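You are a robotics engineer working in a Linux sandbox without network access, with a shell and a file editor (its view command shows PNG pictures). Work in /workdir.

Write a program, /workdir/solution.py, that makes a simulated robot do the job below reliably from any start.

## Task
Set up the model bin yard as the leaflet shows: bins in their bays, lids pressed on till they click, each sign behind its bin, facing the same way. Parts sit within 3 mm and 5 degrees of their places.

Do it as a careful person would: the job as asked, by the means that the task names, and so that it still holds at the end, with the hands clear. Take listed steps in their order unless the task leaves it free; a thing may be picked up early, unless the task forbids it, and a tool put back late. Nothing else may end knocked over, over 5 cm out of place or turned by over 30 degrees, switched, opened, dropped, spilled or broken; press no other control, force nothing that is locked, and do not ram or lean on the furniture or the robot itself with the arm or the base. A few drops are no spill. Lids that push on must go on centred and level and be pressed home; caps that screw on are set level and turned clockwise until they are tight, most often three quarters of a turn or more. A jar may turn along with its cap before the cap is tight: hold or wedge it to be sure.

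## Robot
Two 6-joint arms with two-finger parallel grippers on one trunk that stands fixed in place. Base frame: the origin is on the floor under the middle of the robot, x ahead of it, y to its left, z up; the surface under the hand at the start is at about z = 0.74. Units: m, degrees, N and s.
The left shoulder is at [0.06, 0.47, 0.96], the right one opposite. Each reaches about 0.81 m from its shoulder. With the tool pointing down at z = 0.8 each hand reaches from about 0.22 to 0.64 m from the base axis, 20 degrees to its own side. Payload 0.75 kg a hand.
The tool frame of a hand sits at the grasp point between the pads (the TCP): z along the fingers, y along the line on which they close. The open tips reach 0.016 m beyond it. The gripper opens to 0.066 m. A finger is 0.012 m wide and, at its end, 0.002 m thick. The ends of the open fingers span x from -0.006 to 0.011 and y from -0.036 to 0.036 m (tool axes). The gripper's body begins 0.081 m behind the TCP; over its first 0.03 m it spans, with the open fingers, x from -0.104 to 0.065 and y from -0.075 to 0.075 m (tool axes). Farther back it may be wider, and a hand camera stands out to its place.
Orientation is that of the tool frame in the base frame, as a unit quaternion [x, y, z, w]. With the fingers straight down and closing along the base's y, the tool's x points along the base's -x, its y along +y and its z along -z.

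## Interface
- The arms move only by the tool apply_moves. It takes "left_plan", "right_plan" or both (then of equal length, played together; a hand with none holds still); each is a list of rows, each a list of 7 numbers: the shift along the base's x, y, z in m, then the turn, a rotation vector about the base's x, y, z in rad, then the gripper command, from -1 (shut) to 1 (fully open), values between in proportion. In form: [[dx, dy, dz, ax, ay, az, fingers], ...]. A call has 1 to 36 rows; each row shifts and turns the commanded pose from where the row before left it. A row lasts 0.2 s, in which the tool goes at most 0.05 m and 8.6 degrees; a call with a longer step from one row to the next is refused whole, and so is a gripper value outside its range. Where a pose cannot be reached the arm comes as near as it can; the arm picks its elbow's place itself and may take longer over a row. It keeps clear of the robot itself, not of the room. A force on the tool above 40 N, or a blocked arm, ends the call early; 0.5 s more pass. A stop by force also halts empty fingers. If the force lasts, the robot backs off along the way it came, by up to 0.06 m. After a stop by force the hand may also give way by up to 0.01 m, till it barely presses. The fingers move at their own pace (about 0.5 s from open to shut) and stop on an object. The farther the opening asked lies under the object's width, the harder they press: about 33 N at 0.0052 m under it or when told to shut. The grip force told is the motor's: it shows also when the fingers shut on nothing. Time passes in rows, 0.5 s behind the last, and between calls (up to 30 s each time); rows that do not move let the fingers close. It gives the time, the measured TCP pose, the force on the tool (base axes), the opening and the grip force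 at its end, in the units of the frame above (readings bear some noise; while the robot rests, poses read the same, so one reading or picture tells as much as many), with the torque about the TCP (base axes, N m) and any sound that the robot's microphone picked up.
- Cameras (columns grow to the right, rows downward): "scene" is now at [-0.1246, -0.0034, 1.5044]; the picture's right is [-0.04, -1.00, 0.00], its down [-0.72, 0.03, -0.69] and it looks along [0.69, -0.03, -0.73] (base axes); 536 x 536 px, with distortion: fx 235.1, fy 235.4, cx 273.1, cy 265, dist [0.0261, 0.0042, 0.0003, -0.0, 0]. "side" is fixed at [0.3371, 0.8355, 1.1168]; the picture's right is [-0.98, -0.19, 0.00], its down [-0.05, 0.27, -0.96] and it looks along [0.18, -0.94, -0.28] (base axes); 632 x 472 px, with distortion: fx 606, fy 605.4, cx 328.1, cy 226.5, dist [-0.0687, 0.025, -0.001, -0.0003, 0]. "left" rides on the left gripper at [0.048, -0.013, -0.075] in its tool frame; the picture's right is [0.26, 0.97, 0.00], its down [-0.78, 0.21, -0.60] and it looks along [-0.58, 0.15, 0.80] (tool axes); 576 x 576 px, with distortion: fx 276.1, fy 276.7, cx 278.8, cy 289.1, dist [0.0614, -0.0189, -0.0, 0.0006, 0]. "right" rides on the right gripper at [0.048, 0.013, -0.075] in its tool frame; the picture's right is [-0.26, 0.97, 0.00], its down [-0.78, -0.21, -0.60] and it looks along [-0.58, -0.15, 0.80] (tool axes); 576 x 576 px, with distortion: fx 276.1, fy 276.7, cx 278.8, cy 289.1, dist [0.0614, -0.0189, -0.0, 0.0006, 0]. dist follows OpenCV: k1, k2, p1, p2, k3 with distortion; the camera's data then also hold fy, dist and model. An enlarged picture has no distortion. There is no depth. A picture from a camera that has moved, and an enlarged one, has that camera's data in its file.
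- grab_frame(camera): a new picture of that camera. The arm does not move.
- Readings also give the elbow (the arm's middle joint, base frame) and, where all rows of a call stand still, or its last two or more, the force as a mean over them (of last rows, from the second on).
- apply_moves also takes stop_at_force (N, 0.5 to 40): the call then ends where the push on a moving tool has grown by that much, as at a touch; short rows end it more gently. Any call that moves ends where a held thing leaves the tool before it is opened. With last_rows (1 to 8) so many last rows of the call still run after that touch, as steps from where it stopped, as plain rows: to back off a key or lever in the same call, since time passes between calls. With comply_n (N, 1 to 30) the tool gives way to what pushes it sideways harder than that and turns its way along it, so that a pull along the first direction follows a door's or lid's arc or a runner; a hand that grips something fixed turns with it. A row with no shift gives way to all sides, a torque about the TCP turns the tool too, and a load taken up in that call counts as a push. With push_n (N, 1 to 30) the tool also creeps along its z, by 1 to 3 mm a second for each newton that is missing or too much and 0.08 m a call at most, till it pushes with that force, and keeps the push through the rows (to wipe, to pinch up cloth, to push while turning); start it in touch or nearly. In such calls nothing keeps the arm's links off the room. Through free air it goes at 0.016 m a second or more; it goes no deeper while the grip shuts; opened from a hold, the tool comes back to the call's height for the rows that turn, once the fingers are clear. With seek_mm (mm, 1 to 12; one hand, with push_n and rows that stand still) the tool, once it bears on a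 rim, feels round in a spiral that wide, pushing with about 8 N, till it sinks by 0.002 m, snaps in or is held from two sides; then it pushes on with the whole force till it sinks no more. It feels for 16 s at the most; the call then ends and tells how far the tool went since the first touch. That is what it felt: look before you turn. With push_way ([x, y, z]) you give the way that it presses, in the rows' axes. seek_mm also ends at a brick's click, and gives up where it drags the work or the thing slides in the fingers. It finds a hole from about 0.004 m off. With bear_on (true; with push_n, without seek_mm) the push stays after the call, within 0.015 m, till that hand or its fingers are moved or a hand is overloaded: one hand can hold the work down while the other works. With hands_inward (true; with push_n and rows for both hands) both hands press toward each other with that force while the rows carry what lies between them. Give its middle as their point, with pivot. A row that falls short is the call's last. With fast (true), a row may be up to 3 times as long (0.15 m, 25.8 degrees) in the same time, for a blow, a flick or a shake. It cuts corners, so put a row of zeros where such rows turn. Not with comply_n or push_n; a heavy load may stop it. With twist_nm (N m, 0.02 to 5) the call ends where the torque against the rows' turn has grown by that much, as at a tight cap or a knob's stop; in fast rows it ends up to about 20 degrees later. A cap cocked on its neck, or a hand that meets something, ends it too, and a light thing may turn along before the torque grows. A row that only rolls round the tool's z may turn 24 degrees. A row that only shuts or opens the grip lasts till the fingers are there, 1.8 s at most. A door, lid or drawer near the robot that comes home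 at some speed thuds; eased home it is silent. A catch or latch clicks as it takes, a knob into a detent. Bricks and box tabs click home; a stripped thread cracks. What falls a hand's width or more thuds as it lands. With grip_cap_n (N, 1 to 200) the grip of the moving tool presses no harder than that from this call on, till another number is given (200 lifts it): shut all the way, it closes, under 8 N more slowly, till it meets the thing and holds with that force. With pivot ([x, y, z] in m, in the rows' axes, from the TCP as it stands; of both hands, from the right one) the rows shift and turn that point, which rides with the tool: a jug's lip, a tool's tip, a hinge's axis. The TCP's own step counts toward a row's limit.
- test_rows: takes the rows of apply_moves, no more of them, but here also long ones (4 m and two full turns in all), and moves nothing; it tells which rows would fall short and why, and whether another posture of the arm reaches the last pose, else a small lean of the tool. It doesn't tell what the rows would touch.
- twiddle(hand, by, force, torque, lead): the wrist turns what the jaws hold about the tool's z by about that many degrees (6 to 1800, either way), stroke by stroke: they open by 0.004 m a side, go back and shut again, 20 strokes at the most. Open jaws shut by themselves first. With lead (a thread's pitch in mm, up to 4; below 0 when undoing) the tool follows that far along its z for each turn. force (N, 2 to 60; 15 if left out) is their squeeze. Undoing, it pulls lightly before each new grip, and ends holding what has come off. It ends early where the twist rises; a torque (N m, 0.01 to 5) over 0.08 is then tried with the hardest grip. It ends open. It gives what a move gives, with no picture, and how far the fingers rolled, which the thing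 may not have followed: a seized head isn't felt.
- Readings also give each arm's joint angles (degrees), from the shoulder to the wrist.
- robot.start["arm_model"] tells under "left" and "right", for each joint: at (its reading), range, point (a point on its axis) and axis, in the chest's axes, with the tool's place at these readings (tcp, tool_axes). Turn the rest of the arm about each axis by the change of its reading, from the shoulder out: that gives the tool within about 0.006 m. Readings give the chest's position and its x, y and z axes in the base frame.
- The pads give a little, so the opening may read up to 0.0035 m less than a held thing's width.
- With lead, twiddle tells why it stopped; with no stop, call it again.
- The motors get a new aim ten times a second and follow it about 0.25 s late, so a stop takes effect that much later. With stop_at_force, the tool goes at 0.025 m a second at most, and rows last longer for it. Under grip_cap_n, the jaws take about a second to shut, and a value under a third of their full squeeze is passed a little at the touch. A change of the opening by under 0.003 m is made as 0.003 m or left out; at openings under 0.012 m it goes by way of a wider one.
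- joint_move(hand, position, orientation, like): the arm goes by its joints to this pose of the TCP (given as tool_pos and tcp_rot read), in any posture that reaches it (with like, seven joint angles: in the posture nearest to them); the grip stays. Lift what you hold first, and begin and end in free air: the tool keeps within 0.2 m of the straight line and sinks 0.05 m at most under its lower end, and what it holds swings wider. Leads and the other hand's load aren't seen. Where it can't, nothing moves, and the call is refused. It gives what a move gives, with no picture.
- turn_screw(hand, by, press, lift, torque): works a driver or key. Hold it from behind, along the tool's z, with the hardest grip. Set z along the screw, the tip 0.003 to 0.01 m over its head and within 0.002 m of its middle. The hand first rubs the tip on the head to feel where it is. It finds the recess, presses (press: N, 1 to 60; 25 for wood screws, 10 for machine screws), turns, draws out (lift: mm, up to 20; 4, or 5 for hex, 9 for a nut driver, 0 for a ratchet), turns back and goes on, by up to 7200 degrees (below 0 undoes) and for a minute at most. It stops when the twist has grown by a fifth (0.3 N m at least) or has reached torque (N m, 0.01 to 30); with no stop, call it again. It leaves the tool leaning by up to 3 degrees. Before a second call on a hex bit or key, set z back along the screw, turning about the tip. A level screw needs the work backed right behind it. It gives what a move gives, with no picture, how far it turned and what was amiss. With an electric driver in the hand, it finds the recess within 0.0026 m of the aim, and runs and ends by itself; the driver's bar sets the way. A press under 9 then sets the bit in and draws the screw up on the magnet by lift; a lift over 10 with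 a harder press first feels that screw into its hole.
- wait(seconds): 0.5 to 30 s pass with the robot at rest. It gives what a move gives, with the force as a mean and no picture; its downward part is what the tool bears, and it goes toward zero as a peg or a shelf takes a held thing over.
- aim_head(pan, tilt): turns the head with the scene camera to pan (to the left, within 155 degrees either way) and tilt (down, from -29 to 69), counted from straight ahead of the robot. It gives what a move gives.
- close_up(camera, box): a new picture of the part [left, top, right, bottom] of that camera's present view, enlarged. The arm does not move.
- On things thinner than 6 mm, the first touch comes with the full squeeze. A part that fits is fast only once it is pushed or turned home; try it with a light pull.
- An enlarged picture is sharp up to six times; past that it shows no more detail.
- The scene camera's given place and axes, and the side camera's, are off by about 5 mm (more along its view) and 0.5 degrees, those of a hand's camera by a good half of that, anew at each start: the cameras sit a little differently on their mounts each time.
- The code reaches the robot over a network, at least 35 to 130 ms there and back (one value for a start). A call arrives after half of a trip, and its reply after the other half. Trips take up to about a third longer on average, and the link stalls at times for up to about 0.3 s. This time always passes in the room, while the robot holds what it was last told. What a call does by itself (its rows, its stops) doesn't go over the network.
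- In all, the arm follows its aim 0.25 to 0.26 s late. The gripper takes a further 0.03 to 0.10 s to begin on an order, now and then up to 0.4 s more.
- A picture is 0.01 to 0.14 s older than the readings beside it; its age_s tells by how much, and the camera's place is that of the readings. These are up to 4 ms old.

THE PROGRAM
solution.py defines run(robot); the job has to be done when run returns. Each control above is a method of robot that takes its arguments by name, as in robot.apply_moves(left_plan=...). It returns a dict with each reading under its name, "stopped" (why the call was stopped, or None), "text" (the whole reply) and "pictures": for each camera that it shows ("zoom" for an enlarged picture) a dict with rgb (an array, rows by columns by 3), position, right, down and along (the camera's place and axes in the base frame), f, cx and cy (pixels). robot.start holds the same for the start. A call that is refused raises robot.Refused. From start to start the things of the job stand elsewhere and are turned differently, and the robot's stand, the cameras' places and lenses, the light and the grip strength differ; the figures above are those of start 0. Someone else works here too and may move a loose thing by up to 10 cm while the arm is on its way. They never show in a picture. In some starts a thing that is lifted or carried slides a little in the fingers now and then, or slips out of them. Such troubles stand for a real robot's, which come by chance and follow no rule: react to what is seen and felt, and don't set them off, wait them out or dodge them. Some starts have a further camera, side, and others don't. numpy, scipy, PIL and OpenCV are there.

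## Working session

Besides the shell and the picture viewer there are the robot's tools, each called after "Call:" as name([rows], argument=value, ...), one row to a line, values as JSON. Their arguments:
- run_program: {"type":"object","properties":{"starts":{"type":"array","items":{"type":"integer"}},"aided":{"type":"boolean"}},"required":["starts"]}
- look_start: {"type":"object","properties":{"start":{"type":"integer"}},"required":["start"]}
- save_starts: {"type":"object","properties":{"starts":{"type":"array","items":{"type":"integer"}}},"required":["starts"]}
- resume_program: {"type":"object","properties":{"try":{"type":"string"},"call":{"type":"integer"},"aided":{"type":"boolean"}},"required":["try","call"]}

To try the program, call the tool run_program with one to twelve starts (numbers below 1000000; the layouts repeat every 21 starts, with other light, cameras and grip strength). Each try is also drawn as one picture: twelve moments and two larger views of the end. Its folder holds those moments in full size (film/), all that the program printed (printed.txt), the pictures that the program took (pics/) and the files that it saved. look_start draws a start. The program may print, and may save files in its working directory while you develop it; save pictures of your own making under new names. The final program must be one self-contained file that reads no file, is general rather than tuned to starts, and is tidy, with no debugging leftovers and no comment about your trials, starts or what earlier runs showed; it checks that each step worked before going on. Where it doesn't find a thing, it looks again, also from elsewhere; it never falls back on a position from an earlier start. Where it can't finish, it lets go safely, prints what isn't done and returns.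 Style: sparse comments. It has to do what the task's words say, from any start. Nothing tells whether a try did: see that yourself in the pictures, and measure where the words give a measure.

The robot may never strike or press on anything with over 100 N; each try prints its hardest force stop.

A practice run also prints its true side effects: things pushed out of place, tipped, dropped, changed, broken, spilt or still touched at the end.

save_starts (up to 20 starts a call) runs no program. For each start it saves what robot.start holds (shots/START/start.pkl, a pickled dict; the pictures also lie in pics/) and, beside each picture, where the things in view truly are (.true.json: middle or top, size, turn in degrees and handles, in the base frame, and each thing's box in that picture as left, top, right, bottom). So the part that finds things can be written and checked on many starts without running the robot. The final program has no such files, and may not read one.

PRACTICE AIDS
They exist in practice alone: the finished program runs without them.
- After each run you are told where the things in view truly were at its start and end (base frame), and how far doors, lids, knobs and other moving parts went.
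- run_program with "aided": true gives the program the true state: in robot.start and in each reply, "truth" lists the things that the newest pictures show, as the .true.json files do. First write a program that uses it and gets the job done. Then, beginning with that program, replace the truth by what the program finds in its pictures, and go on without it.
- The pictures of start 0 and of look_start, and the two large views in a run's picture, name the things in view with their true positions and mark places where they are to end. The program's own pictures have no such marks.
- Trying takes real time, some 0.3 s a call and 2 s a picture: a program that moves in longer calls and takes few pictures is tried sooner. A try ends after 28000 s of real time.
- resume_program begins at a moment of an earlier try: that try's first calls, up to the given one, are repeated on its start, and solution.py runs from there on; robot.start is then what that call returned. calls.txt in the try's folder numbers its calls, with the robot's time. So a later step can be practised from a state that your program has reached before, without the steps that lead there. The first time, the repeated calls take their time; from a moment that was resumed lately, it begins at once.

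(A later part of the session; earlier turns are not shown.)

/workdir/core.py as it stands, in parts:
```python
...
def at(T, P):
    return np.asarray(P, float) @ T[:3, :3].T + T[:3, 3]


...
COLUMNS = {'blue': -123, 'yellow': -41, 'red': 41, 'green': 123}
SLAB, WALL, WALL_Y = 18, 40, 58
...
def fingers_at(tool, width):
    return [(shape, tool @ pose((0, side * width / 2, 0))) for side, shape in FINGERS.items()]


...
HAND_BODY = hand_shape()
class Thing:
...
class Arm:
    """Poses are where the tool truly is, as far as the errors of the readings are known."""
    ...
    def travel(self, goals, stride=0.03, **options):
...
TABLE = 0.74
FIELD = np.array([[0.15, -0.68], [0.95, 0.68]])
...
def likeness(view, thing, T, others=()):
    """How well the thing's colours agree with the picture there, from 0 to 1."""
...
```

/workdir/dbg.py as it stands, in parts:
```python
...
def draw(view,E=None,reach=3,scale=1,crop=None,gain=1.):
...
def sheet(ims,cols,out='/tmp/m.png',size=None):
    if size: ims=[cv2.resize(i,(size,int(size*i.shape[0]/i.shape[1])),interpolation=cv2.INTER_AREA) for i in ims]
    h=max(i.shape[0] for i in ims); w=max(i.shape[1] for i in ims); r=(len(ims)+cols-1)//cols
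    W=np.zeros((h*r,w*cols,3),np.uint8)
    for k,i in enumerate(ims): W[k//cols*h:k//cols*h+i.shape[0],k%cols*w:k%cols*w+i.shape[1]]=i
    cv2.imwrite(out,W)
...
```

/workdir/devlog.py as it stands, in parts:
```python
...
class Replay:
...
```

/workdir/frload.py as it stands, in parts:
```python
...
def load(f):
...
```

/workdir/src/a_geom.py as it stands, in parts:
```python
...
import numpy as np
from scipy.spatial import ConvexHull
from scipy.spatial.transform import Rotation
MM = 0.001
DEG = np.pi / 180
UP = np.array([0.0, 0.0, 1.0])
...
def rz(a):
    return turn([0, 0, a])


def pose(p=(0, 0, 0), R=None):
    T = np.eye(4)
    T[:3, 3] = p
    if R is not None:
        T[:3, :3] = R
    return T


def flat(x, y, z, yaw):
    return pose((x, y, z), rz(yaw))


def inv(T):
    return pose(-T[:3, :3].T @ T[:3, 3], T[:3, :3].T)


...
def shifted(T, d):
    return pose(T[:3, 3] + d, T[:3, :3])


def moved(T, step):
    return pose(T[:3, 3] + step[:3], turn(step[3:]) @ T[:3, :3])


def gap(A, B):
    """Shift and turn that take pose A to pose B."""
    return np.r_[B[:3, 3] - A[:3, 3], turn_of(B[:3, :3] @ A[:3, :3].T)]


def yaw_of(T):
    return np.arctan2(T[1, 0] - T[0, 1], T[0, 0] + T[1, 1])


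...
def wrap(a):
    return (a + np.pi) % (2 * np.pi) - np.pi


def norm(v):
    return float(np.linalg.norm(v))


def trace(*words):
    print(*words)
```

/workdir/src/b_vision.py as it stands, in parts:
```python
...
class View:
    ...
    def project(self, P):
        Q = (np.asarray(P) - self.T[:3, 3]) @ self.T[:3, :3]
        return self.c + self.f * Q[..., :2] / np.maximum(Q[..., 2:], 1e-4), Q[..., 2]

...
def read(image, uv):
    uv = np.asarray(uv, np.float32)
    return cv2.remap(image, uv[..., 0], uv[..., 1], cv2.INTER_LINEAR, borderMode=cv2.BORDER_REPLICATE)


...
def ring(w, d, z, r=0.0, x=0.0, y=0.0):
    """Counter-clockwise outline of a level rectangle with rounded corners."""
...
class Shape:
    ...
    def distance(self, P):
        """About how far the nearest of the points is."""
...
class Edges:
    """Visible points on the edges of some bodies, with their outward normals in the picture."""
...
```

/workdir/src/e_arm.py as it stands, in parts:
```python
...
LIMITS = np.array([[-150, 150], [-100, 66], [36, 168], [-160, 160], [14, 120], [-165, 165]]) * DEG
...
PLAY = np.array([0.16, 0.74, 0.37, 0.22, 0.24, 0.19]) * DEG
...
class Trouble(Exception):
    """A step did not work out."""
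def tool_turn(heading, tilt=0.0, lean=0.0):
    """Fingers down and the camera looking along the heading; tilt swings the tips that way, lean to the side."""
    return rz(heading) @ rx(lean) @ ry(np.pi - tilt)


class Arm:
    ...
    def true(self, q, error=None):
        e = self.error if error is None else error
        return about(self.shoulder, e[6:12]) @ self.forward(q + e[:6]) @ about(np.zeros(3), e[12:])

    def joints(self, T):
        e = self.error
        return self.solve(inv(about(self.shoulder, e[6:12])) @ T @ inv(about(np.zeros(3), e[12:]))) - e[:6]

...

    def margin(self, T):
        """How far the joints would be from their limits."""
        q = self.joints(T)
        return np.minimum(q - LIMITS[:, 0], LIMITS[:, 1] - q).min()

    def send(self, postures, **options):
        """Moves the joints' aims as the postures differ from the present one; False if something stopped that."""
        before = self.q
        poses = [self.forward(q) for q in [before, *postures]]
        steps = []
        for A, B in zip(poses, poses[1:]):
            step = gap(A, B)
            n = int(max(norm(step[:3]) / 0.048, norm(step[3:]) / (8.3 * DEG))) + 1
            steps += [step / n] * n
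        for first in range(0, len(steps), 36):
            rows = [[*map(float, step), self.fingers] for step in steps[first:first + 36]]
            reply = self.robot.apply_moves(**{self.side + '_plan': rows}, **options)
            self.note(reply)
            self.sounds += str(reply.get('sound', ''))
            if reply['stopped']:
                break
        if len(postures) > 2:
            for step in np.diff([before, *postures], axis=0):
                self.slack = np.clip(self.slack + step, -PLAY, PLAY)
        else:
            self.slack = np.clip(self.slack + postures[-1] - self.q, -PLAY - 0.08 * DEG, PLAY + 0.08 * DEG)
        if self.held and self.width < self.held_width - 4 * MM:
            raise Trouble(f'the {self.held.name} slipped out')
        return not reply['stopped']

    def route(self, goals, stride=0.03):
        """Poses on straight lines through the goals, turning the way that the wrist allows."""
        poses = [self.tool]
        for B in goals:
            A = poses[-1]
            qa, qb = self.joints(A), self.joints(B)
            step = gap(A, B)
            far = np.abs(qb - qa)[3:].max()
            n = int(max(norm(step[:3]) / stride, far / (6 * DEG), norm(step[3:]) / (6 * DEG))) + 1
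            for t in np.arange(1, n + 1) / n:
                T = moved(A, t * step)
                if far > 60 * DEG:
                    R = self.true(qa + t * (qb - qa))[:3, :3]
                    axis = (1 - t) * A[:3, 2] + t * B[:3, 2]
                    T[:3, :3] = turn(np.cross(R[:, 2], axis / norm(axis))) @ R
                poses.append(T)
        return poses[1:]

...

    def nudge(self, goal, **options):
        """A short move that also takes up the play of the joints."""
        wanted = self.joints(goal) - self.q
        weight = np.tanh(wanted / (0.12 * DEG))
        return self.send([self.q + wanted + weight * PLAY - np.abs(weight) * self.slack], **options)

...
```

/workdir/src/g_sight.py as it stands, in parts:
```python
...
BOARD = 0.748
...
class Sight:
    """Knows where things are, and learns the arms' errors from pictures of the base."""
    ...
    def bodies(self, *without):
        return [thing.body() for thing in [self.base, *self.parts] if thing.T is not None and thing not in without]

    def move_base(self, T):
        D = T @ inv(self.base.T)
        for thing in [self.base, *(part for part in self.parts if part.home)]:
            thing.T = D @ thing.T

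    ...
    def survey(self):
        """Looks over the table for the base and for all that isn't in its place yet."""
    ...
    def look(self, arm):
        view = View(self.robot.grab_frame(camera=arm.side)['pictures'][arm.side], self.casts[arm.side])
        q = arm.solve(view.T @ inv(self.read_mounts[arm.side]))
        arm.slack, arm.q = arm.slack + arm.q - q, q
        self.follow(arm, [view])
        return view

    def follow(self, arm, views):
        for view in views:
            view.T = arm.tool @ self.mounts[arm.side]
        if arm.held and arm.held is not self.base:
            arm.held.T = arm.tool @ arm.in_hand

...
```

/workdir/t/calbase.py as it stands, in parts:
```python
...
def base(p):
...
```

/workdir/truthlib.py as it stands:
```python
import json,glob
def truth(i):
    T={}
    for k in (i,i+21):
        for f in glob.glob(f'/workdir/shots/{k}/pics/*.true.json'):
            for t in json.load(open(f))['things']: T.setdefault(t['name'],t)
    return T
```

```bash
cd /workdir && cat > t/survey.py <<'EOF'
from dbg import *
import devlog,time,core,sys
core.trace=lambda *a:None
def truth_of(rp):
    T={}
    for n,k,r in rp.calls:
        t=r.get('truth')
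        if t:
            for x in (t['things'] if isinstance(t,dict) else t): T[x['name']]=x
    return T
NAMES={'base':'bin yard base',**{f'{c} bin':f'{c} model bin' for c in COLUMNS},**{f'{c} lid':f'{c} bin lid' for c in COLUMNS},
 'blue sign':'apple core sign','yellow sign':'cracked cup sign','red sign':'light bulb sign','green sign':'bottle sign'}
if __name__=='__main__':
  ims=[]
  for run in sys.argv[1:]:
    rp=devlog.Replay(run); T=truth_of(rp)
    arms=[Arm(rp,h) for h in('left','right')]; s=Sight(rp,arms)
    for a in arms: a.travel([a.rest],.045)
    t=time.time(); s.survey(); print(run,time.time()-t)
    for th in [s.base]+s.parts:
        tr=T.get(NAMES[th.name])
        if th.T is None: print(th.name,'none'); continue
        if tr is None: continue
        c=at(th.T,(th.shape.V.min(0)+th.shape.V.max(0))/2)
        print(f'{th.name:12s}',((c-tr['middle'])*1e3).round(),round(np.degrees(wrap(yaw_of(th.T)-np.radians(tr['turn'])))),round(likeness(s.plan,th,th.T,s.bodies(th)),2))
    ims.append(draw(s.plan,Edges(s.plan,s.bodies()))[50:,100:-100])
  sheet(ims,2,size=950)
EOF
./py - <<'EOF'
import devlog
rp=devlog.Replay('011_start1')
print([ (n,list(r.keys())) for n,k,r in rp.calls[:2]])
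t=rp.calls[3][2]['truth']; print(type(t), (t if isinstance(t,list) else t['things'])[:2]); print(rp.calls[1][2]['text'][:1500])
EOF
```

```text
[('start', ['stopped', 'text', 't', 'left_tool_pos', 'left_tcp_rot', 'left_ft_force', 'left_ft_torque', 'left_gripper_width', 'left_grip_force', 'left_joint angles', 'left_elbow', 'right_tool_pos', 'right_tcp_rot', 'right_ft_force', 'right_ft_torque', 'right_gripper_width', 'right_grip_force', 'right_joint angles', 'right_elbow', 'chest position', 'chest axes', 'head pan, tilt', 'truth', 'pictures', 'arm_model']), ('apply_moves', ['stopped', 'text', 't', 'left_tool_pos', 'left_tcp_rot', 'left_ft_force', 'left_ft_torque', 'left_gripper_width', 'left_grip_force', 'left_joint angles', 'left_elbow', 'right_tool_pos', 'right_tcp_rot', 'right_ft_force', 'right_ft_torque', 'right_gripper_width', 'right_grip_force', 'right_joint angles', 'right_elbow', "left joints allow a turn about the tool's z of", 'chest position', 'chest axes', 'head pan, tilt', 'truth'])]
<class 'list'> [{'name': 'bin yard base', 'centre': [0.558, -0.085, 0.76], 'size': [0.336, 0.144, 0.04], 'yaw': -87.0, 'tilt': 0, 'foot_top_z': [0.74, 0.78]}, {'name': 'blue model bin', 'centre': [0.634, 0.297, 0.786], 'size': [0.052, 0.06, 0.076], 'yaw': 83.0, 'tilt': 0, 'foot_top_z': [0.748, 0.824]}]
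t: 2.0
left_tool_pos: [0.3319, 0.4979, 1.0534]
left_tcp_rot: [0.0, 1.0, 0.003, 0.002]
left_ft_force: [7.2, 0.5, 2.2]
left_ft_torque: [-0.06, -0.26, -0.01]
left_gripper_width: 0.0661
left_grip_force: 0.1
left_joint angles: [-5.6, -16.4, 0.0, 108.6, -0.4, 87.6, -5.6]
left_elbow: [0.0329, 0.467, 1.2651]
right_tool_pos: [0.4148, -0.4132, 1.0333]
right_tcp_rot: [-0.001, 1.0, -0.002, -0.007]
right_ft_force: [1.1, 1.2, -0.2]
right_ft_torque: [-0.12, 0.09, 0.01]
right_gripper_width: 0.0661
right_grip_force: 0.1
right_joint angles: [9.1, 0.7, 0.0, 94.4, 0.0, 85.8, 9.0]
right_elbow: [0.1219, -0.4602, 1.2591]
left joints allow a turn about the tool's z of: [170.0, -180.0]
chest position: [0.0, 0.0, 0.9601]
chest axes: [[1.0, 0.0, 0.0], [0.0, 1.0, 0.0], [0.0, 0.0, 1.0]]
head pan, tilt: [-9.6, 40.0]
```

```bash
cd /workdir && sed -i "s/tr\['middle'\]/tr['centre']/; s/tr\['turn'\]/tr['yaw']/" t/survey.py && ./py t/survey.py 011_start1 011_start2 011_start4 011_start6
```

```text
011_start1 11.29030704498291
base         [ 2. -9.  0.] 1 0.84
blue bin     [ 1. -8. -0.] 1 0.85
yellow bin   [ 1. -8. -0.] 1 0.88
red bin      [ 3. -8. -0.] 1 0.78
green bin    [ 3. -8. -0.] 1 0.93
blue lid     [  9. -15.   0.] -180 0.94
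yellow lid   [ 11. -15.   0.] -180 0.84
red lid      [  8. -13.   0.] -179 0.91
green lid    [  9. -13.   0.] -179 0.96
blue sign    [ 14. -13.  -2.] 1 0.84
yellow sign  [ 14. -16.  -1.] -1 0.7
red sign     [ 13. -13.  -2.] 0 0.87
green sign   [ 16. -16.  -2.] 0 0.78
011_start2 10.207741260528564
base         [10. -4.  0.] 1 0.94
blue bin     [ 6. -3. -0.] 1 0.85
yellow bin   [ 5. -3. -0.] 1 0.93
red bin      [ 7. -2. -0.] 1 0.85
green bin    [ 7. -2. -0.] 1 0.86
blue lid     [15. -5.  0.] -180 0.9
yellow lid   [16. -5.  0.] 180 0.91
red lid      [14. -4. -0.] -180 0.92
green lid    [14. -4.  0.] -180 0.95
blue sign    [20. -4. -2.] 1 0.78
yellow sign  [19. -5. -2.] 0 0.65
red sign     [18. -4. -2.] 1 0.8
green sign   [20. -5. -2.] 1 0.72
011_start4 10.50013279914856
base         [8. 0. 0.] -1 0.94
blue bin     [17.  3.  0.] 0 0.86
yellow bin   [15.  3.  0.] 0 0.88
red bin      [15.  1.  0.] 0 0.86
green bin    [14.  2. -0.] 0 0.87
blue lid     [ 4.  1. -0.] 179 0.91
yellow lid   [ 5.  0. -0.] 179 0.86
red lid      [ 6.  1. -0.] 179 0.88
green lid    [ 7. -0.  0.] 179 0.94
blue sign    [10. -3. -2.] 0 0.8
yellow sign  [ 7. -2. -2.] -1 0.72
red sign     [ 9. -2. -2.] 0 0.83
green sign   [ 8. -3. -2.] 1 0.72
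011_start6 9.3884117603302
base         [  0. -13.   0.] 0 0.92
blue bin     [ -2. -15.  -0.] 1 0.85
yellow bin   [ -0. -14.  -1.] 0 0.88
red bin      [ -1. -15.  -0.] 0 0.82
green bin    [  0. -14.  -0.] 3 0.87
blue lid     [ -2. -12.   0.] -180 0.91
yellow lid   [ -2. -13.   0.] -180 0.92
red lid      [ -2. -13.   0.] -180 0.93
green lid    [ -3. -13.  -0.] 180 0.95
blue sign    [  1. -15.  -2.] 1 0.8
yellow sign  [ -0. -15.  -2.] 0 0.67
red sign     [  1. -15.  -2.] 0 0.81
green sign   [  1. -15.  -2.] 1 0.76
```

View /tmp/m.png

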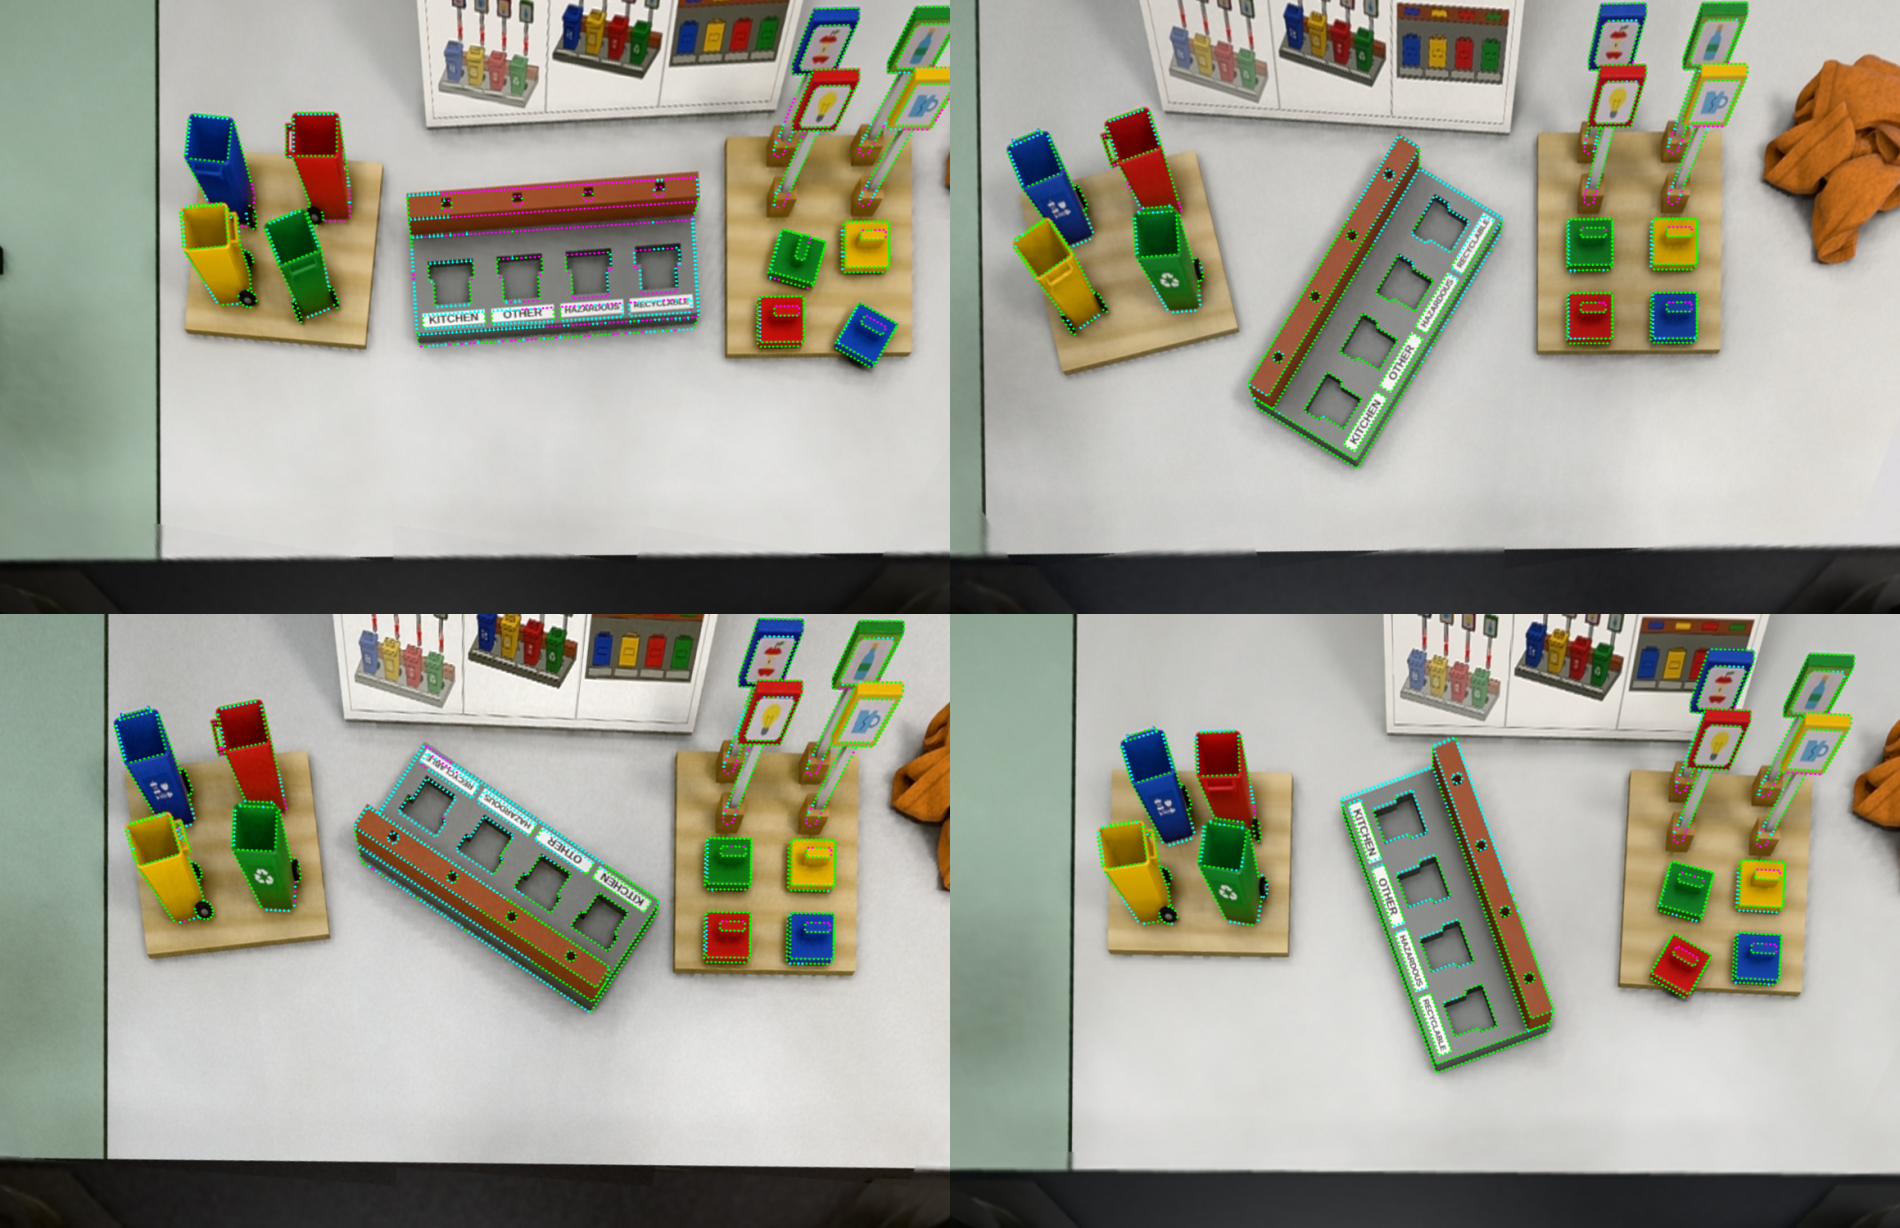

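```bash
cd /workdir && python3 - <<'EOF'
import re
s=open('src/e_arm.py').read()
a=s.index("    def route(self"); b=s.index("    def nudge(self")
s=s[:a]+'''    def line(self, goals, stride=0.03):
        """Postures that take the tool on straight lines through the goals."""
        postures = []
        for A, B in zip([self.tool, *goals], goals):
            step = gap(A, B)
            n = int(max(norm(step[:3]) / stride, norm(step[3:]) / (5 * DEG))) + 1
            postures += [self.joints(moved(A, t * step)) for t in np.arange(1, n + 1) / n]
        return postures

    def swing(self, goals):
        """Postures that take the joints evenly from one goal to the next."""
        postures = [self.q]
        for goal in goals:
            a, b = postures[-1], self.joints(goal)
            n = int(max(norm(gap(self.true(a), goal)[:3]) / 0.025, np.abs(b - a).max() / (6 * DEG))) + 1
            postures += list(np.linspace(a, b, n + 1)[1:])
        return postures[1:]

    def raised(self, T, height):
        """The pose lifted to at least that height, and drawn in as far as the reach demands."""
        lifted = shifted(T, UP * max(0, height - T[2, 3]))
        inward = (self.shoulder - T[:3, 3]) * [1, 1, 0]
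        options = [shifted(lifted, share * inward) for share in np.arange(0, 0.3, 0.02)]
        return max(options, key=lambda each: min(self.margin(each), 2 * DEG))

    def follow(self, postures, **options):
        """Goes through the postures, with each joint's aim ahead by its play."""
        lead, aims = -self.slack, []
        for q, step in zip(postures, np.diff([self.q, *postures], axis=0)):
            lead = np.clip(lead + self.slack + 4 * step, -PLAY, PLAY) - self.slack
            aims.append(q + lead)
        return self.send(aims, **options)

    def travel(self, goals, stride=0.03, **options):
        postures = self.line(goals, stride)
        return self.follow(postures, **options) if len(postures) > 2 else self.nudge(goals[-1], **options)

'''+s[b:]
s=s.replace("""            self.sounds += str(reply.get('sound', ''))
""","""            self.sounds += str(reply.get('sound', ''))
            odd = [l for l in reply['text'].split('\\n') if not l.startswith(('t:', 'left', 'right', 'chest', 'head', 'truth'))]
            if odd:
                trace('   !', str(odd)[:400])
""")
open('src/e_arm.py','w').write(s)
s=open('src/g_sight.py').read()
s=s.replace("self.follow(","self.attach(").replace("def follow(","def attach(")
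s=s.replace("""    def move_base(self""","""    def points(self, *without):
        things = [thing for thing in [self.base, *self.parts] if thing.T is not None and thing not in without]
        return np.vstack([np.zeros((0, 3))] + [at(thing.T, thing.skin) for thing in things])

    def move_base(self""")
open('src/g_sight.py','w').write(s)
s=open('src/a_geom.py').read()
s=s.replace("from scipy.spatial import ConvexHull","from scipy.sparse import coo_matrix\nfrom scipy.sparse.csgraph import dijkstra\nfrom scipy.spatial import ConvexHull")
open('src/a_geom.py','w').write(s)
EOF
cat > src/h_plan.py <<'EOF'


# ---------------------------------------------------------------- planning

FINGERTIP = np.array([3.7, 0, 16.4]) * MM


def clearance(tool, width, points, load=None):
    """Least distance of the hand, and of a load given as shape and pose in the hand, from the points and the boards."""
    bodies = [(HAND_BODY, tool), *fingers_at(tool, width)] + ([(load[0], tool @ load[1])] if load else [])
    return min(min(shape.distance(at(inv(T), points)), at(T, shape.V)[:, 2].min() - BOARD) for shape, T in bodies)


def backed(tool, distance):
    return tool @ pose((0, 0, -distance))


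def hold_at(point, heading, tilt, lean, depth=0.0):
    """The tool's pose with the pads on the point and the fingertips so far past it."""
    R = tool_turn(heading * DEG, tilt * DEG, lean * DEG)
    return pose(np.array(point) * MM - R @ (FINGERTIP - UP * depth * MM), R)


class Grasp:
    """A way to hold a thing, in the thing's own frame; closing, the fingers square it to themselves."""

    def __init__(self, point, heading, tilt, lean, depth, width, opening, cost):
        self.T = hold_at(point, heading, tilt, lean, depth)
        self.in_hand = inv(hold_at(point, heading, tilt, 0, depth))
        self.width, self.opening, self.cost = width * MM, opening * MM, cost


def grasps(kind):
    tilts = range(-40, 41, 5)
    if kind == 'base':
        return [Grasp((x, WALL_Y, 24 + abs(tilt) / 15 + abs(lean) / 3), heading, tilt, lean, 0, 28, 46,
                      abs(x) / 25 + abs(tilt) / 15 + abs(lean) / 2 + 2 * (x * np.cos(heading * DEG) > 60))
                for x in (-160, -140, -100, -60, -20, 20, 60, 100, 140, 160) for heading in (0, 180)
                for tilt in (-35, -20, 0, 15, 30, 40) for lean in (0, -8, 8, -16, 16)]
    if kind == 'bin':
        return [Grasp((0, 0, 57), heading, tilt, lean, 6, 47, 66, abs(tilt - 10) / 8 + abs(lean) / 1.5)
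                for heading in (90, -90) for tilt in tilts for lean in (0, -4, 4, -8, 8, -12, 12)]
    if kind == 'lid':
        return [Grasp((0, 0, 17.5 + abs(tilt) / 20), heading, tilt, lean, 4, *((29, 44) if heading % 180 else (11, 28)),
                      abs(tilt) / 6 + abs(lean))
                for heading in (0, 90, 180, 270) for tilt in tilts for lean in (0, -6, 6)]
    return [Grasp((0, 0, 107), heading, tilt, lean, 6, 45, 62, abs(tilt - 15) / 6 + abs(lean) + 6 * (heading < 0))
            for heading in (90, -90) for tilt in tilts for lean in (0, -5, 5)]


GRASPS = {kind: grasps(kind) for kind in ('base', 'bin', 'lid', 'sign')}


def floor_space(plan, bodies):
    """For each pixel of the plan view, the distance to what stands on the table besides these bodies."""
    _, s, v = cv2.split(plan.hsv)
    taken = ((s > 0.25) | (v < 0.4 * plan.white)).astype(np.uint8)
    own = np.zeros_like(taken)
    for shape, T in bodies:
        cv2.fillConvexPoly(own, cv2.convexHull(plan.project(at(T, shape.V))[0].astype(np.int32)), 1)
    taken[cv2.dilate(own, np.ones((15, 15))) > 0] = 0
    taken = cv2.morphologyEx(taken, cv2.MORPH_OPEN, np.ones((7, 7)))
    return cv2.distanceTransform(1 - taken, cv2.DIST_L2, 5) * MM


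def space_at(space, xy):
    cells = np.clip(np.round((FIELD[1] - xy) / MM).astype(int), 0, np.array(space.shape) - 1)
    return space[cells[..., 0], cells[..., 1]]


def slide_route(space, start, goal, farthest):
    """Poses on which the base slides from start to goal, well clear of other things."""
    axes = [goal[0, 3] + np.arange(-6, 40) * 0.01, goal[1, 3] + np.arange(-45, 46) * 0.01, yaw_of(goal) + np.arange(72) * 5 * DEG]
    axes[1] = axes[1][np.abs(axes[1]) < 0.3]
    places = np.stack(np.meshgrid(axes[0], axes[1], indexing='ij'), -1)
    corners = ring(336, 144, 0) * MM
    rim = np.vstack([np.linspace(a, b, int(norm(b - a) / 0.012)) for a, b in zip(corners, np.roll(corners, 1, 0))])
    room = []
    for yaw in axes[2]:
        xy = places[:, :, None] + (rim @ rz(yaw).T)[:, :2]
        room.append(np.minimum(space_at(space, xy), farthest - xy[..., 0]).min(-1))
    toll = 1 + 60 * np.exp(-np.maximum(np.stack(room, -1), -0.02) / 0.008)
    ids = np.arange(toll.size).reshape(toll.shape)
    links = []
    for step in list(itertools.product((-1, 0, 1), repeat=3))[:13]:
        inner = np.s_[1:-1, 1:-1]
        a, b = ids[inner].ravel(), np.roll(ids, step, (0, 1, 2))[inner].ravel()
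        links.append((norm(np.array(step) * [1, 1, 1.3]) * (toll.flat[a] + toll.flat[b]), a, b))
    cost, a, b = map(np.concatenate, zip(*links))

    def cell(T):
        return ids[np.abs(axes[0] - T[0, 3]).argmin(), np.abs(axes[1] - T[1, 3]).argmin(), np.abs(wrap(axes[2] - yaw_of(T))).argmin()]

    onward = dijkstra(coo_matrix((cost, (a, b)), (ids.size, ids.size)), False, cell(goal), True)[1]
    chain = [cell(start)]
    while onward[chain[-1]] >= 0:
        chain.append(onward[chain[-1]])
    route = np.array([axis[k] for axis, k in zip(axes, np.unravel_index(chain, ids.shape))]).T
    route = np.vstack([[*start[:2, 3], yaw_of(start)], route[1:-1], [*goal[:2, 3], yaw_of(goal)]])
    route[:, 2] = np.unwrap(route[:, 2])
    for _ in range(3):
        route[1:-1] = (route[:-2] + route[1:-1] + route[2:]) / 3
    return [flat(x, y, TABLE, yaw) for x, y, yaw in route]


def pick_slide(arms, route, riders, points):
    """The arm and hold on the wall that take the base farthest along the route, and how many poses far."""
    options = []
    for arm, grasp in itertools.product(arms, GRASPS['base']):
        if arm.margin(backed(route[0] @ grasp.T, 0.04)) < 2 * DEG:
            continue
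        count, roll = 0, arm.joints(route[0] @ grasp.T)[5]
        for T in route:
            q = arm.joints(T @ grasp.T)
            if arm.leeway(q) < 2.5 * DEG or abs(q[5] - roll) > 1:
                break
            count, roll = count + 1, q[5]
        options.append((count + 8 * (count == len(route)) - grasp.cost, count, arm, grasp))
    best = None
    for merit, count, arm, grasp in sorted(options, key=lambda option: -option[0]):
        if best and merit < best[0]:
            break
        start = route[0] @ grasp.T
        if count < 2 or min(clearance(backed(start, d), grasp.opening, np.vstack([points, at(route[0], riders)]))
                            for d in (0, 0.03)) < 5 * MM:
            continue
        clear = next((k for k in range(1, count) if clearance(route[k] @ grasp.T, grasp.opening, points) < 0.012), count)
        merit = clear + 8 * (clear == len(route)) - grasp.cost
        if clear > 1 and (not best or merit > best[0]):
            best = merit, clear, arm, grasp
    if not best:
        raise Trouble('no hand can get at the base')
    return best[2], best[3], best[1]


def pick_grasp(arm, part, goals, points):
    """The best grasp with which the arm can take the part and bring it to one of the goals; with its merit."""
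    best = (-np.inf, None, None)
    for grasp in GRASPS[part.kind]:
        tool = part.T @ grasp.T
        reach = min(arm.margin(T) for T in (tool, backed(tool, 0.05), shifted(tool, UP * 0.03)))
        if reach < 1.5 * DEG:
            continue
        for goal in goals:
            end = goal @ inv(grasp.in_hand)
            there = min(arm.margin(T) for T in (end, backed(end, 0.05), shifted(end, UP * 0.045)))
            merit = min(reach / DEG, 6) + min(there / DEG, 12) / 2 - grasp.cost
            if there < 3 * DEG or merit + 12 < best[0]:
                continue
            room = min(min(clearance(backed(tool, d), grasp.opening, points) for d in (0, 0.025, 0.05)),
                       clearance(shifted(tool, UP * 0.03), grasp.width, points), clearance(end, grasp.width + 0.01, points))
            merit += min(room / MM, 12) - 4 * max(0, 4 - room / MM)
            if room > 1 * MM and merit > best[0]:
                best = merit, grasp, goal
    return best
EOF
python3 - <<'EOF'
s=open('/workdir/src/e_arm.py').read()
s=s.replace('''    def margin(self, T):
        """How far the joints would be from their limits."""
        q = self.joints(T)
        return np.minimum(q - LIMITS[:, 0], LIMITS[:, 1] - q).min()
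''','''    def leeway(self, q):
        """How far the joints would be from their limits."""
        return np.minimum(q - LIMITS[:, 0], LIMITS[:, 1] - q).min()

    def margin(self, T):
        return self.leeway(self.joints(T))
''')
open('/workdir/src/e_arm.py','w').write(s)
EOF
cat > t/plan.py <<'EOF'
from dbg import *
import truthlib,time,sys
from t.survey import NAMES
class R: pass
def world(i):
    r=R(); r.start=pickle.load(open(f'/workdir/shots/{i}/start.pkl','rb')); T=truthlib.truth(i)
    arms=[Arm(r,h) for h in('left','right')]
    things=[Thing('base','brown')]+[Thing(k,c) for k in('bin','lid','sign') for c in COLUMNS]
    for th in things:
        tr=T.get(NAMES[th.name])
        if tr is None: continue
        c=(th.shape.V.min(0)+th.shape.V.max(0))/2; Rm=rz(np.radians(tr['yaw']))
        th.T=pose(np.array(tr['centre'])-Rm@c,Rm)
    taken=np.zeros((800,1360),np.uint8); taken[int((.95-.22)*1000):]=1
    for n in('model bin board','lid and sign board'):
        if n not in T: print('no',n); continue
        tr=T[n]; P=at(flat(*tr['centre'],np.radians(tr['yaw'])),ring(tr['size'][0],tr['size'][1],0))
        cv2.fillConvexPoly(taken,((FIELD[1]-P[:,:2])/MM)[:,::-1].astype(np.int32),1)
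    return arms,things,cv2.distanceTransform(1-taken,cv2.DIST_L2,5)*MM
def pts(things): return np.vstack([np.zeros((0,3))]+[at(t.T,t.skin) for t in things if t.T is not None])
def desc(g):
    R=g.T[:3,:3]; h=np.arctan2(-R[0,1],R[1,1]); Q=rz(-h)@R
    return f'h{np.degrees(h):.0f} t{np.degrees(np.arcsin(Q[0,2])):.0f} l{np.degrees(np.arcsin(Q[2,1])):.0f}'
SL={'bin':(-18.1,10),'lid':(-18.1,82),'sign':(58,20)}
if __name__=='__main__':
  for i in map(int,sys.argv[1:]):
    arms,things,space=world(i); base=things[0]; out=[]; t0=time.time()
    for arm,kinds,y in((arms[0],['bin'],.15),(arms[1],['lid','sign'],-.15)):
        goal=flat(.325,y,TABLE,-np.pi/2)
        route=slide_route(space,base.T,goal,max(at(base.T,base.shape.V)[:,0].max()+.015,.6))
        home=[t for t in things[1:] if t.home]; riders=at(inv(base.T),pts(home))
        mn=min(space_at(space,at(T,base.skin)[:,:2]).min() for T in route)
        out.append(f'[{len(route)} {mn*1e3:.0f}mm')
        while len(route)>1:
            try: a,g,n=pick_slide(arms,route,riders,pts([t for t in things[1:] if not t.home]))
            except Trouble as e: out.append('STUCK'); break
            out.append(f'{a.side[0]} x{at(g.T,FINGERTIP)[0]*1e3:.0f} {desc(g)} n{n};'); route=route[n-1:]
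        D=goal@inv(base.T)
        for t in home+[base]: t.T=D@t.T
        out.append(']')
        for k in kinds:
            todo=[t for t in things if t.kind==k and t.T is not None]
            while todo:
                res=[(pick_grasp(arm,t,[base.T@pose(np.array([COLUMNS[t.colour],*SL[k]])*MM,rz(a)) for a in((0,np.pi) if k=='lid' else (0,))],pts([o for o in things if o is not t])),t) for t in todo]
                (m,g,goal),t=max(res,key=lambda r:r[0][0]); todo.remove(t)
                if g is None: out.append(f'{t.name} NONE'); continue
                if m<19: out.append(f'{t.colour[0]}{k[0]} {m:.0f} {desc(g)},')
                t.T=goal; t.home=True
    print(i,f'{time.time()-t0:.0f}s',' '.join(out),flush=True)
EOF
touch t/__init__.py; ./py t/plan.py 0 1 2
```

```text
0 17s [31 33mm l x20 h-0 t15 l-8 n31; ] [31 33mm l x-140 h-0 t40 l0 n31; ] gl 17 h-90 t-15 l0, yl 16 h-0 t20 l0,
1 17s [40 33mm r x60 h180 t30 l-8 n40; ] rb 12 h-90 t25 l12, [31 33mm l x-140 h-0 t40 l0 n31; ] gl 17 h180 t-15 l0, yl 15 h90 t25 l0,
2 16s [18 33mm l x-20 h-0 t0 l0 n18; ] [31 33mm l x-140 h-0 t40 l0 n31; ] yl 17 h-90 t-15 l0, gl 16 h-90 t-15 l0,
```

```bash
cd /workdir && (./py t/plan.py 3 4 5 6 7 8 9 10 11 > /tmp/a.txt & sleep 1; ./py t/plan.py 12 13 14 15 16 17 18 19 20 > /tmp/b.txt; wait); cat /tmp/a.txt /tmp/b.txt | sed 's/\[31 33mm l x-140 h-0 t40 l0 n31; \]/[]/'
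```

```text
3 18s [45 26mm r x100 h180 t15 l-16 n45; ] [] gl 16 h-90 t-20 l0, yl 15 h90 t25 l0,
4 18s [35 22mm r x-60 h-0 t30 l0 n14; l x-20 h-0 t0 l0 n22; ] rb 18 h-90 t15 l8, [] gl 17 h-90 t-15 l0, yl 15 h90 t25 l0,
5 17s [22 21mm l x-20 h-0 t30 l8 n22; ] rb 18 h-90 t15 l8, [] gl 16 h-90 t-15 l0, yl 15 h-0 t25 l0,
6 20s [33 33mm r x100 h180 t15 l0 n33; ] bb 17 h-90 t0 l8, [] gl 17 h-90 t-15 l0, yl 16 h-90 t-20 l0,
7 17s [41 33mm r x100 h180 t15 l0 n41; ] [] gl 16 h-90 t-15 l0, yl 15 h90 t25 l0,
no lid and sign board
8 18s [35 33mm r x60 h-0 t15 l16 n25; r x20 h-0 t-35 l0 n11; ] bb 18 h90 t-20 l0, rb 7 h-90 t35 l12, [] gl 16 h180 t-15 l0, yl 15 h90 t25 l0,
9 18s [37 24mm r x100 h180 t15 l-16 n37; ] rb 15 h-90 t20 l8, [] gl 17 h-90 t-15 l0, yl 15 h90 t25 l0,
10 18s [47 25mm r x60 h-0 t-20 l16 n47; ] rb 19 h-90 t20 l4, [] gl 16 h-90 t-20 l0, yl 15 h90 t25 l0,
11 17s [22 33mm l x-20 h-0 t15 l0 n22; ] rb 19 h-90 t20 l4, [] gl 17 h90 t-15 l0, yl 15 h90 t25 l0,
12 17s [32 33mm r x100 h180 t15 l0 n32; ] [] gl 17 h-90 t-15 l0, yl 15 h90 t25 l0,
no lid and sign board
13 17s [24 33mm l x-100 h-0 t15 l8 n24; ] [] gl 17 h-90 t-15 l0, yl 15 h90 t25 l0,
14 17s [46 33mm r x100 h180 t15 l0 n46; ] rb 12 h-90 t25 l-12, [] gl 16 h-90 t-20 l0, yl 15 h90 t25 l0,
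15 17s [32 28mm r x20 h-0 t-35 l0 n32; ] rb 16 h-90 t20 l8, [] gl 17 h-90 t-15 l0, yl 15 h90 t25 l0,
no model bin board
16 15s [23 33mm r x60 h180 t30 l0 n23; ] [] gl 17 h-90 t-15 l0, yl 16 h180 t-20 l0,
17 18s [26 33mm l x60 h-0 t40 l-16 n26; ] rb 16 h90 t10 l12, [] gl 16 h-90 t-15 l0, yl 15 h90 t25 l0,
no lid and sign board
18 16s [26 33mm l x-60 h-0 t40 l0 n26; ] [] yl 17 h-90 t-15 l0, gl 17 h-90 t-15 l0,
no model bin board
no lid and sign board
19 17s [26 33mm r x60 h180 t30 l-16 n26; ] rb 16 h-90 t20 l8, [] gl 16 h-90 t-15 l0, yl 15 h90 t25 l0,
20 19s [39 24mm STUCK ] [] gl 17 h-90 t-15 l0, yl 15 h90 t25 l0,
```

```bash
cd /workdir && python3 - <<'EOF'
s=open('src/h_plan.py').read()
a=s.index("    if kind == 'base':"); b=s.index("    if kind == 'lid':")
s=s[:a]+'''    if kind == 'base':
        wall = [Grasp((x, WALL_Y, 24 + abs(tilt) / 15 + abs(lean) / 3), heading, tilt, lean, 0, 28, 46,
                      abs(x) / 25 + abs(tilt) / 15 + abs(lean) / 1.5 + 2 * (x * np.cos(heading * DEG) > 60))
                for x in (-160, -140, -100, -60, -20, 20, 60, 100, 140, 160) for heading in (0, 180)
                for tilt in (-35, -20, 0, 15, 30, 40) for lean in (0, -8, 8, -16, 16)]
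        ribs = [Grasp((x, -25, 11 + abs(tilt) / 15), heading, tilt, 0, 0, 39, 58, 8 + abs(x) / 25 + abs(tilt) / 15)
                for x in (-82, 0, 82) for heading in (90, -90) for tilt in (-30, 0, 15, 30, 40)]
        return wall + ribs
    if kind == 'bin':
        return [Grasp((0, 0, 57), heading, tilt, lean, 6, 47, 66, abs(tilt - 10) / 8 + abs(lean) / 1.5)
                for heading in (90, -90) for tilt in tilts for lean in (0, -4, 4, -8, 8, -12, 12, -16, 16)]
'''+s[b:]
s=s.replace("The arm and hold on the wall that","The arm and grasp that")
open('src/h_plan.py','w').write(s)
s=open('t/plan.py').read()
s=s.replace("x{at(g.T,FINGERTIP)[0]*1e3:.0f}","{(at(g.T,FINGERTIP)[:2]*1e3).round()}")
open('t/plan.py','w').write(s)
EOF
(./py t/plan.py 20 3 9 > /tmp/a.txt & sleep 1; ./py t/plan.py 10 19 1 > /tmp/b.txt; wait); cat /tmp/a.txt /tmp/b.txt | cut -c1-130
```

```text
20 19s [39 24mm STUCK ] [31 33mm l [-140.   58.] h-0 t40 l0 n31; ] gl 17 h-90 t-15 l0, yl 15 h90 t25 l0,
3 17s [45 26mm r [100.  58.] h180 t15 l-16 n45; ] [31 33mm l [-140.   58.] h-0 t40 l0 n31; ] gl 16 h-90 t-20 l0, yl 15 h90 t25 l0,
9 18s [37 24mm r [100.  58.] h180 t15 l-16 n37; ] rb 15 h-90 t20 l8, [31 33mm l [-140.   58.] h-0 t40 l0 n31; ] gl 17 h-90 t-15 l0
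10 18s [47 25mm r [60. 58.] h-0 t-20 l16 n47; ] rb 19 h-90 t20 l4, [31 33mm l [-140.   58.] h-0 t40 l0 n31; ] gl 16 h-90 t-20 l0, 
no model bin board
no lid and sign board
19 17s [26 33mm r [60. 58.] h180 t30 l-16 n26; ] rb 16 h-90 t20 l8, [31 33mm l [-140.   58.] h-0 t40 l0 n31; ] gl 16 h-90 t-15 l0,
1 17s [40 33mm r [60. 58.] h180 t30 l-8 n40; ] rb 13 h-90 t15 l16, [31 33mm l [-140.   58.] h-0 t40 l0 n31; ] gl 17 h180 t-15 l0, 
```

```bash
cd /workdir && ./py - <<'EOF'
from t.plan import *
for i in (20,3,10,9):
    arms,things,space=world(i); base=things[0]
    print(i,base.T[:2,3],np.degrees(yaw_of(base.T)),[ (t.name,t.T[:2,3]) for t in things if t.name in('red sign','red bin','green bin')])
    P=pts(things[1:]); n=0
    for arm in arms:
        for g in GRASPS['base']:
            T=base.T@g.T
            m=min(arm.margin(T),arm.margin(backed(T,.04)))/DEG
            if m>-2 and (n<9 or at(g.T,FINGERTIP)[1]<0):
                n+=1; print('  ',arm.side,(at(g.T,FINGERTIP)[:2]*1e3).round(),desc(g),round(m,1),round(min(clearance(backed(T,d),g.opening,P) for d in(0,.03))*1e3))
EOF
```

```text
20 [ 0.593 -0.043] -95.0 [('red bin', array([0.63 , 0.222])), ('green bin', array([0.52 , 0.212])), ('red sign', array([ 0.63 , -0.302]))]
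   left [-82. -25.] h90 t30 l0 -0.5 2
   left [-82. -25.] h90 t40 l0 4.2 2
   left [-82. -25.] h-90 t-30 l0 0.8 3
   right [60. 58.] h-0 t-35 l16 2.3 -10
   right [60. 58.] h180 t30 l-16 1.0 14
   right [60. 58.] h180 t40 l-16 2.4 14
   right [100.  58.] h-0 t-35 l8 1.6 -22
   right [100.  58.] h-0 t-35 l16 7.4 -13
   right [100.  58.] h-0 t-20 l16 5.4 -9
   right [  0. -25.] h90 t40 l0 0.6 2
   right [ 82. -25.] h90 t15 l0 7.0 3
   right [ 82. -25.] h90 t30 l0 13.3 2
   right [ 82. -25.] h90 t40 l0 14.7 2
   right [ 82. -25.] h-90 t-30 l0 13.8 3
3 [ 0.602 -0.091] -93.0 [('red bin', array([0.626, 0.187])), ('green bin', array([0.529, 0.193])), ('red sign', array([ 0.63 , -0.349]))]
   right [60. 58.] h-0 t-35 l16 3.4 -18
   right [60. 58.] h-0 t-20 l16 1.2 15
   right [60. 58.] h180 t30 l-16 3.2 14
   right [60. 58.] h180 t40 l-16 3.2 14
   right [100.  58.] h-0 t-35 l8 0.9 -25
   right [100.  58.] h-0 t-35 l16 7.2 -25
   right [100.  58.] h-0 t-20 l16 6.9 -17
   right [100.  58.] h180 t15 l-16 5.0 14
   right [100.  58.] h180 t30 l-8 0.4 4
   right [  0. -25.] h90 t30 l0 6.4 2
   right [  0. -25.] h90 t40 l0 8.9 2
   right [  0. -25.] h-90 t-30 l0 7.1 3
   right [ 82. -25.] h90 t15 l0 12.0 3
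   right [ 82. -25.] h90 t30 l0 17.8 2
   right [ 82. -25.] h90 t40 l0 16.1 2
   right [ 82. -25.] h-90 t-30 l0 18.1 3
   right [ 82. -25.] h-90 t0 l0 -0.1 3
10 [ 0.608 -0.088] -101.0 [('red bin', array([0.63, 0.2 ])), ('green bin', array([0.521, 0.184])), ('red sign', array([ 0.63 , -0.352]))]
   right [20. 58.] h-0 t-35 l16 1.9 12
   right [20. 58.] h180 t30 l-16 -0.2 14
   right [20. 58.] h180 t40 l-16 2.3 14
   right [60. 58.] h-0 t-35 l8 2.7 -10
   right [60. 58.] h-0 t-35 l16 7.9 -2
   right [60. 58.] h-0 t-20 l16 4.6 15
   right [60. 58.] h180 t15 l-16 -0.8 14
   right [60. 58.] h180 t30 l-8 0.7 15
   right [60. 58.] h180 t30 l-16 7.2 14
   right [  0. -25.] h90 t30 l0 0.4 2
   right [  0. -25.] h90 t40 l0 3.3 2
   right [  0. -25.] h-90 t-30 l0 1.2 3
   right [ 82. -25.] h90 t15 l0 10.8 3
   right [ 82. -25.] h90 t30 l0 15.8 2
   right [ 82. -25.] h90 t40 l0 16.6 2
   right [ 82. -25.] h-90 t-30 l0 16.1 3
   right [ 82. -25.] h-90 t0 l0 -0.2 3
9 [ 0.568 -0.036] -88.0 [('red bin', array([0.644, 0.214])), ('green bin', array([0.541, 0.188])), ('red sign', array([ 0.63 , -0.302]))]
   left [-160.   58.] h-0 t15 l16 4.9 -14
   left [-160.   58.] h-0 t30 l8 2.8 -26
   left [-160.   58.] h-0 t30 l16 9.0 -27
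   left [-160.   58.] h-0 t40 l8 3.8 -27
   left [-160.   58.] h-0 t40 l16 8.8 -25
   left [-160.   58.] h180 t-35 l-8 3.8 -27
   left [-160.   58.] h180 t-35 l-16 9.0 -27
   left [-160.   58.] h180 t-20 l-8 -1.4 -14
   left [-160.   58.] h180 t-20 l-16 7.5 -18
   left [-82. -25.] h90 t30 l0 5.1 2
   left [-82. -25.] h90 t40 l0 7.4 2
   left [-82. -25.] h-90 t-30 l0 5.8 3
   right [  0. -25.] h90 t30 l0 4.4 2
   right [  0. -25.] h90 t40 l0 7.3 2
   right [  0. -25.] h-90 t-30 l0 5.2 3
   right [ 82. -25.] h90 t15 l0 10.5 3
   right [ 82. -25.] h90 t30 l0 16.6 2
   right [ 82. -25.] h90 t40 l0 17.2 2
   right [ 82. -25.] h-90 t-30 l0 17.0 3
```

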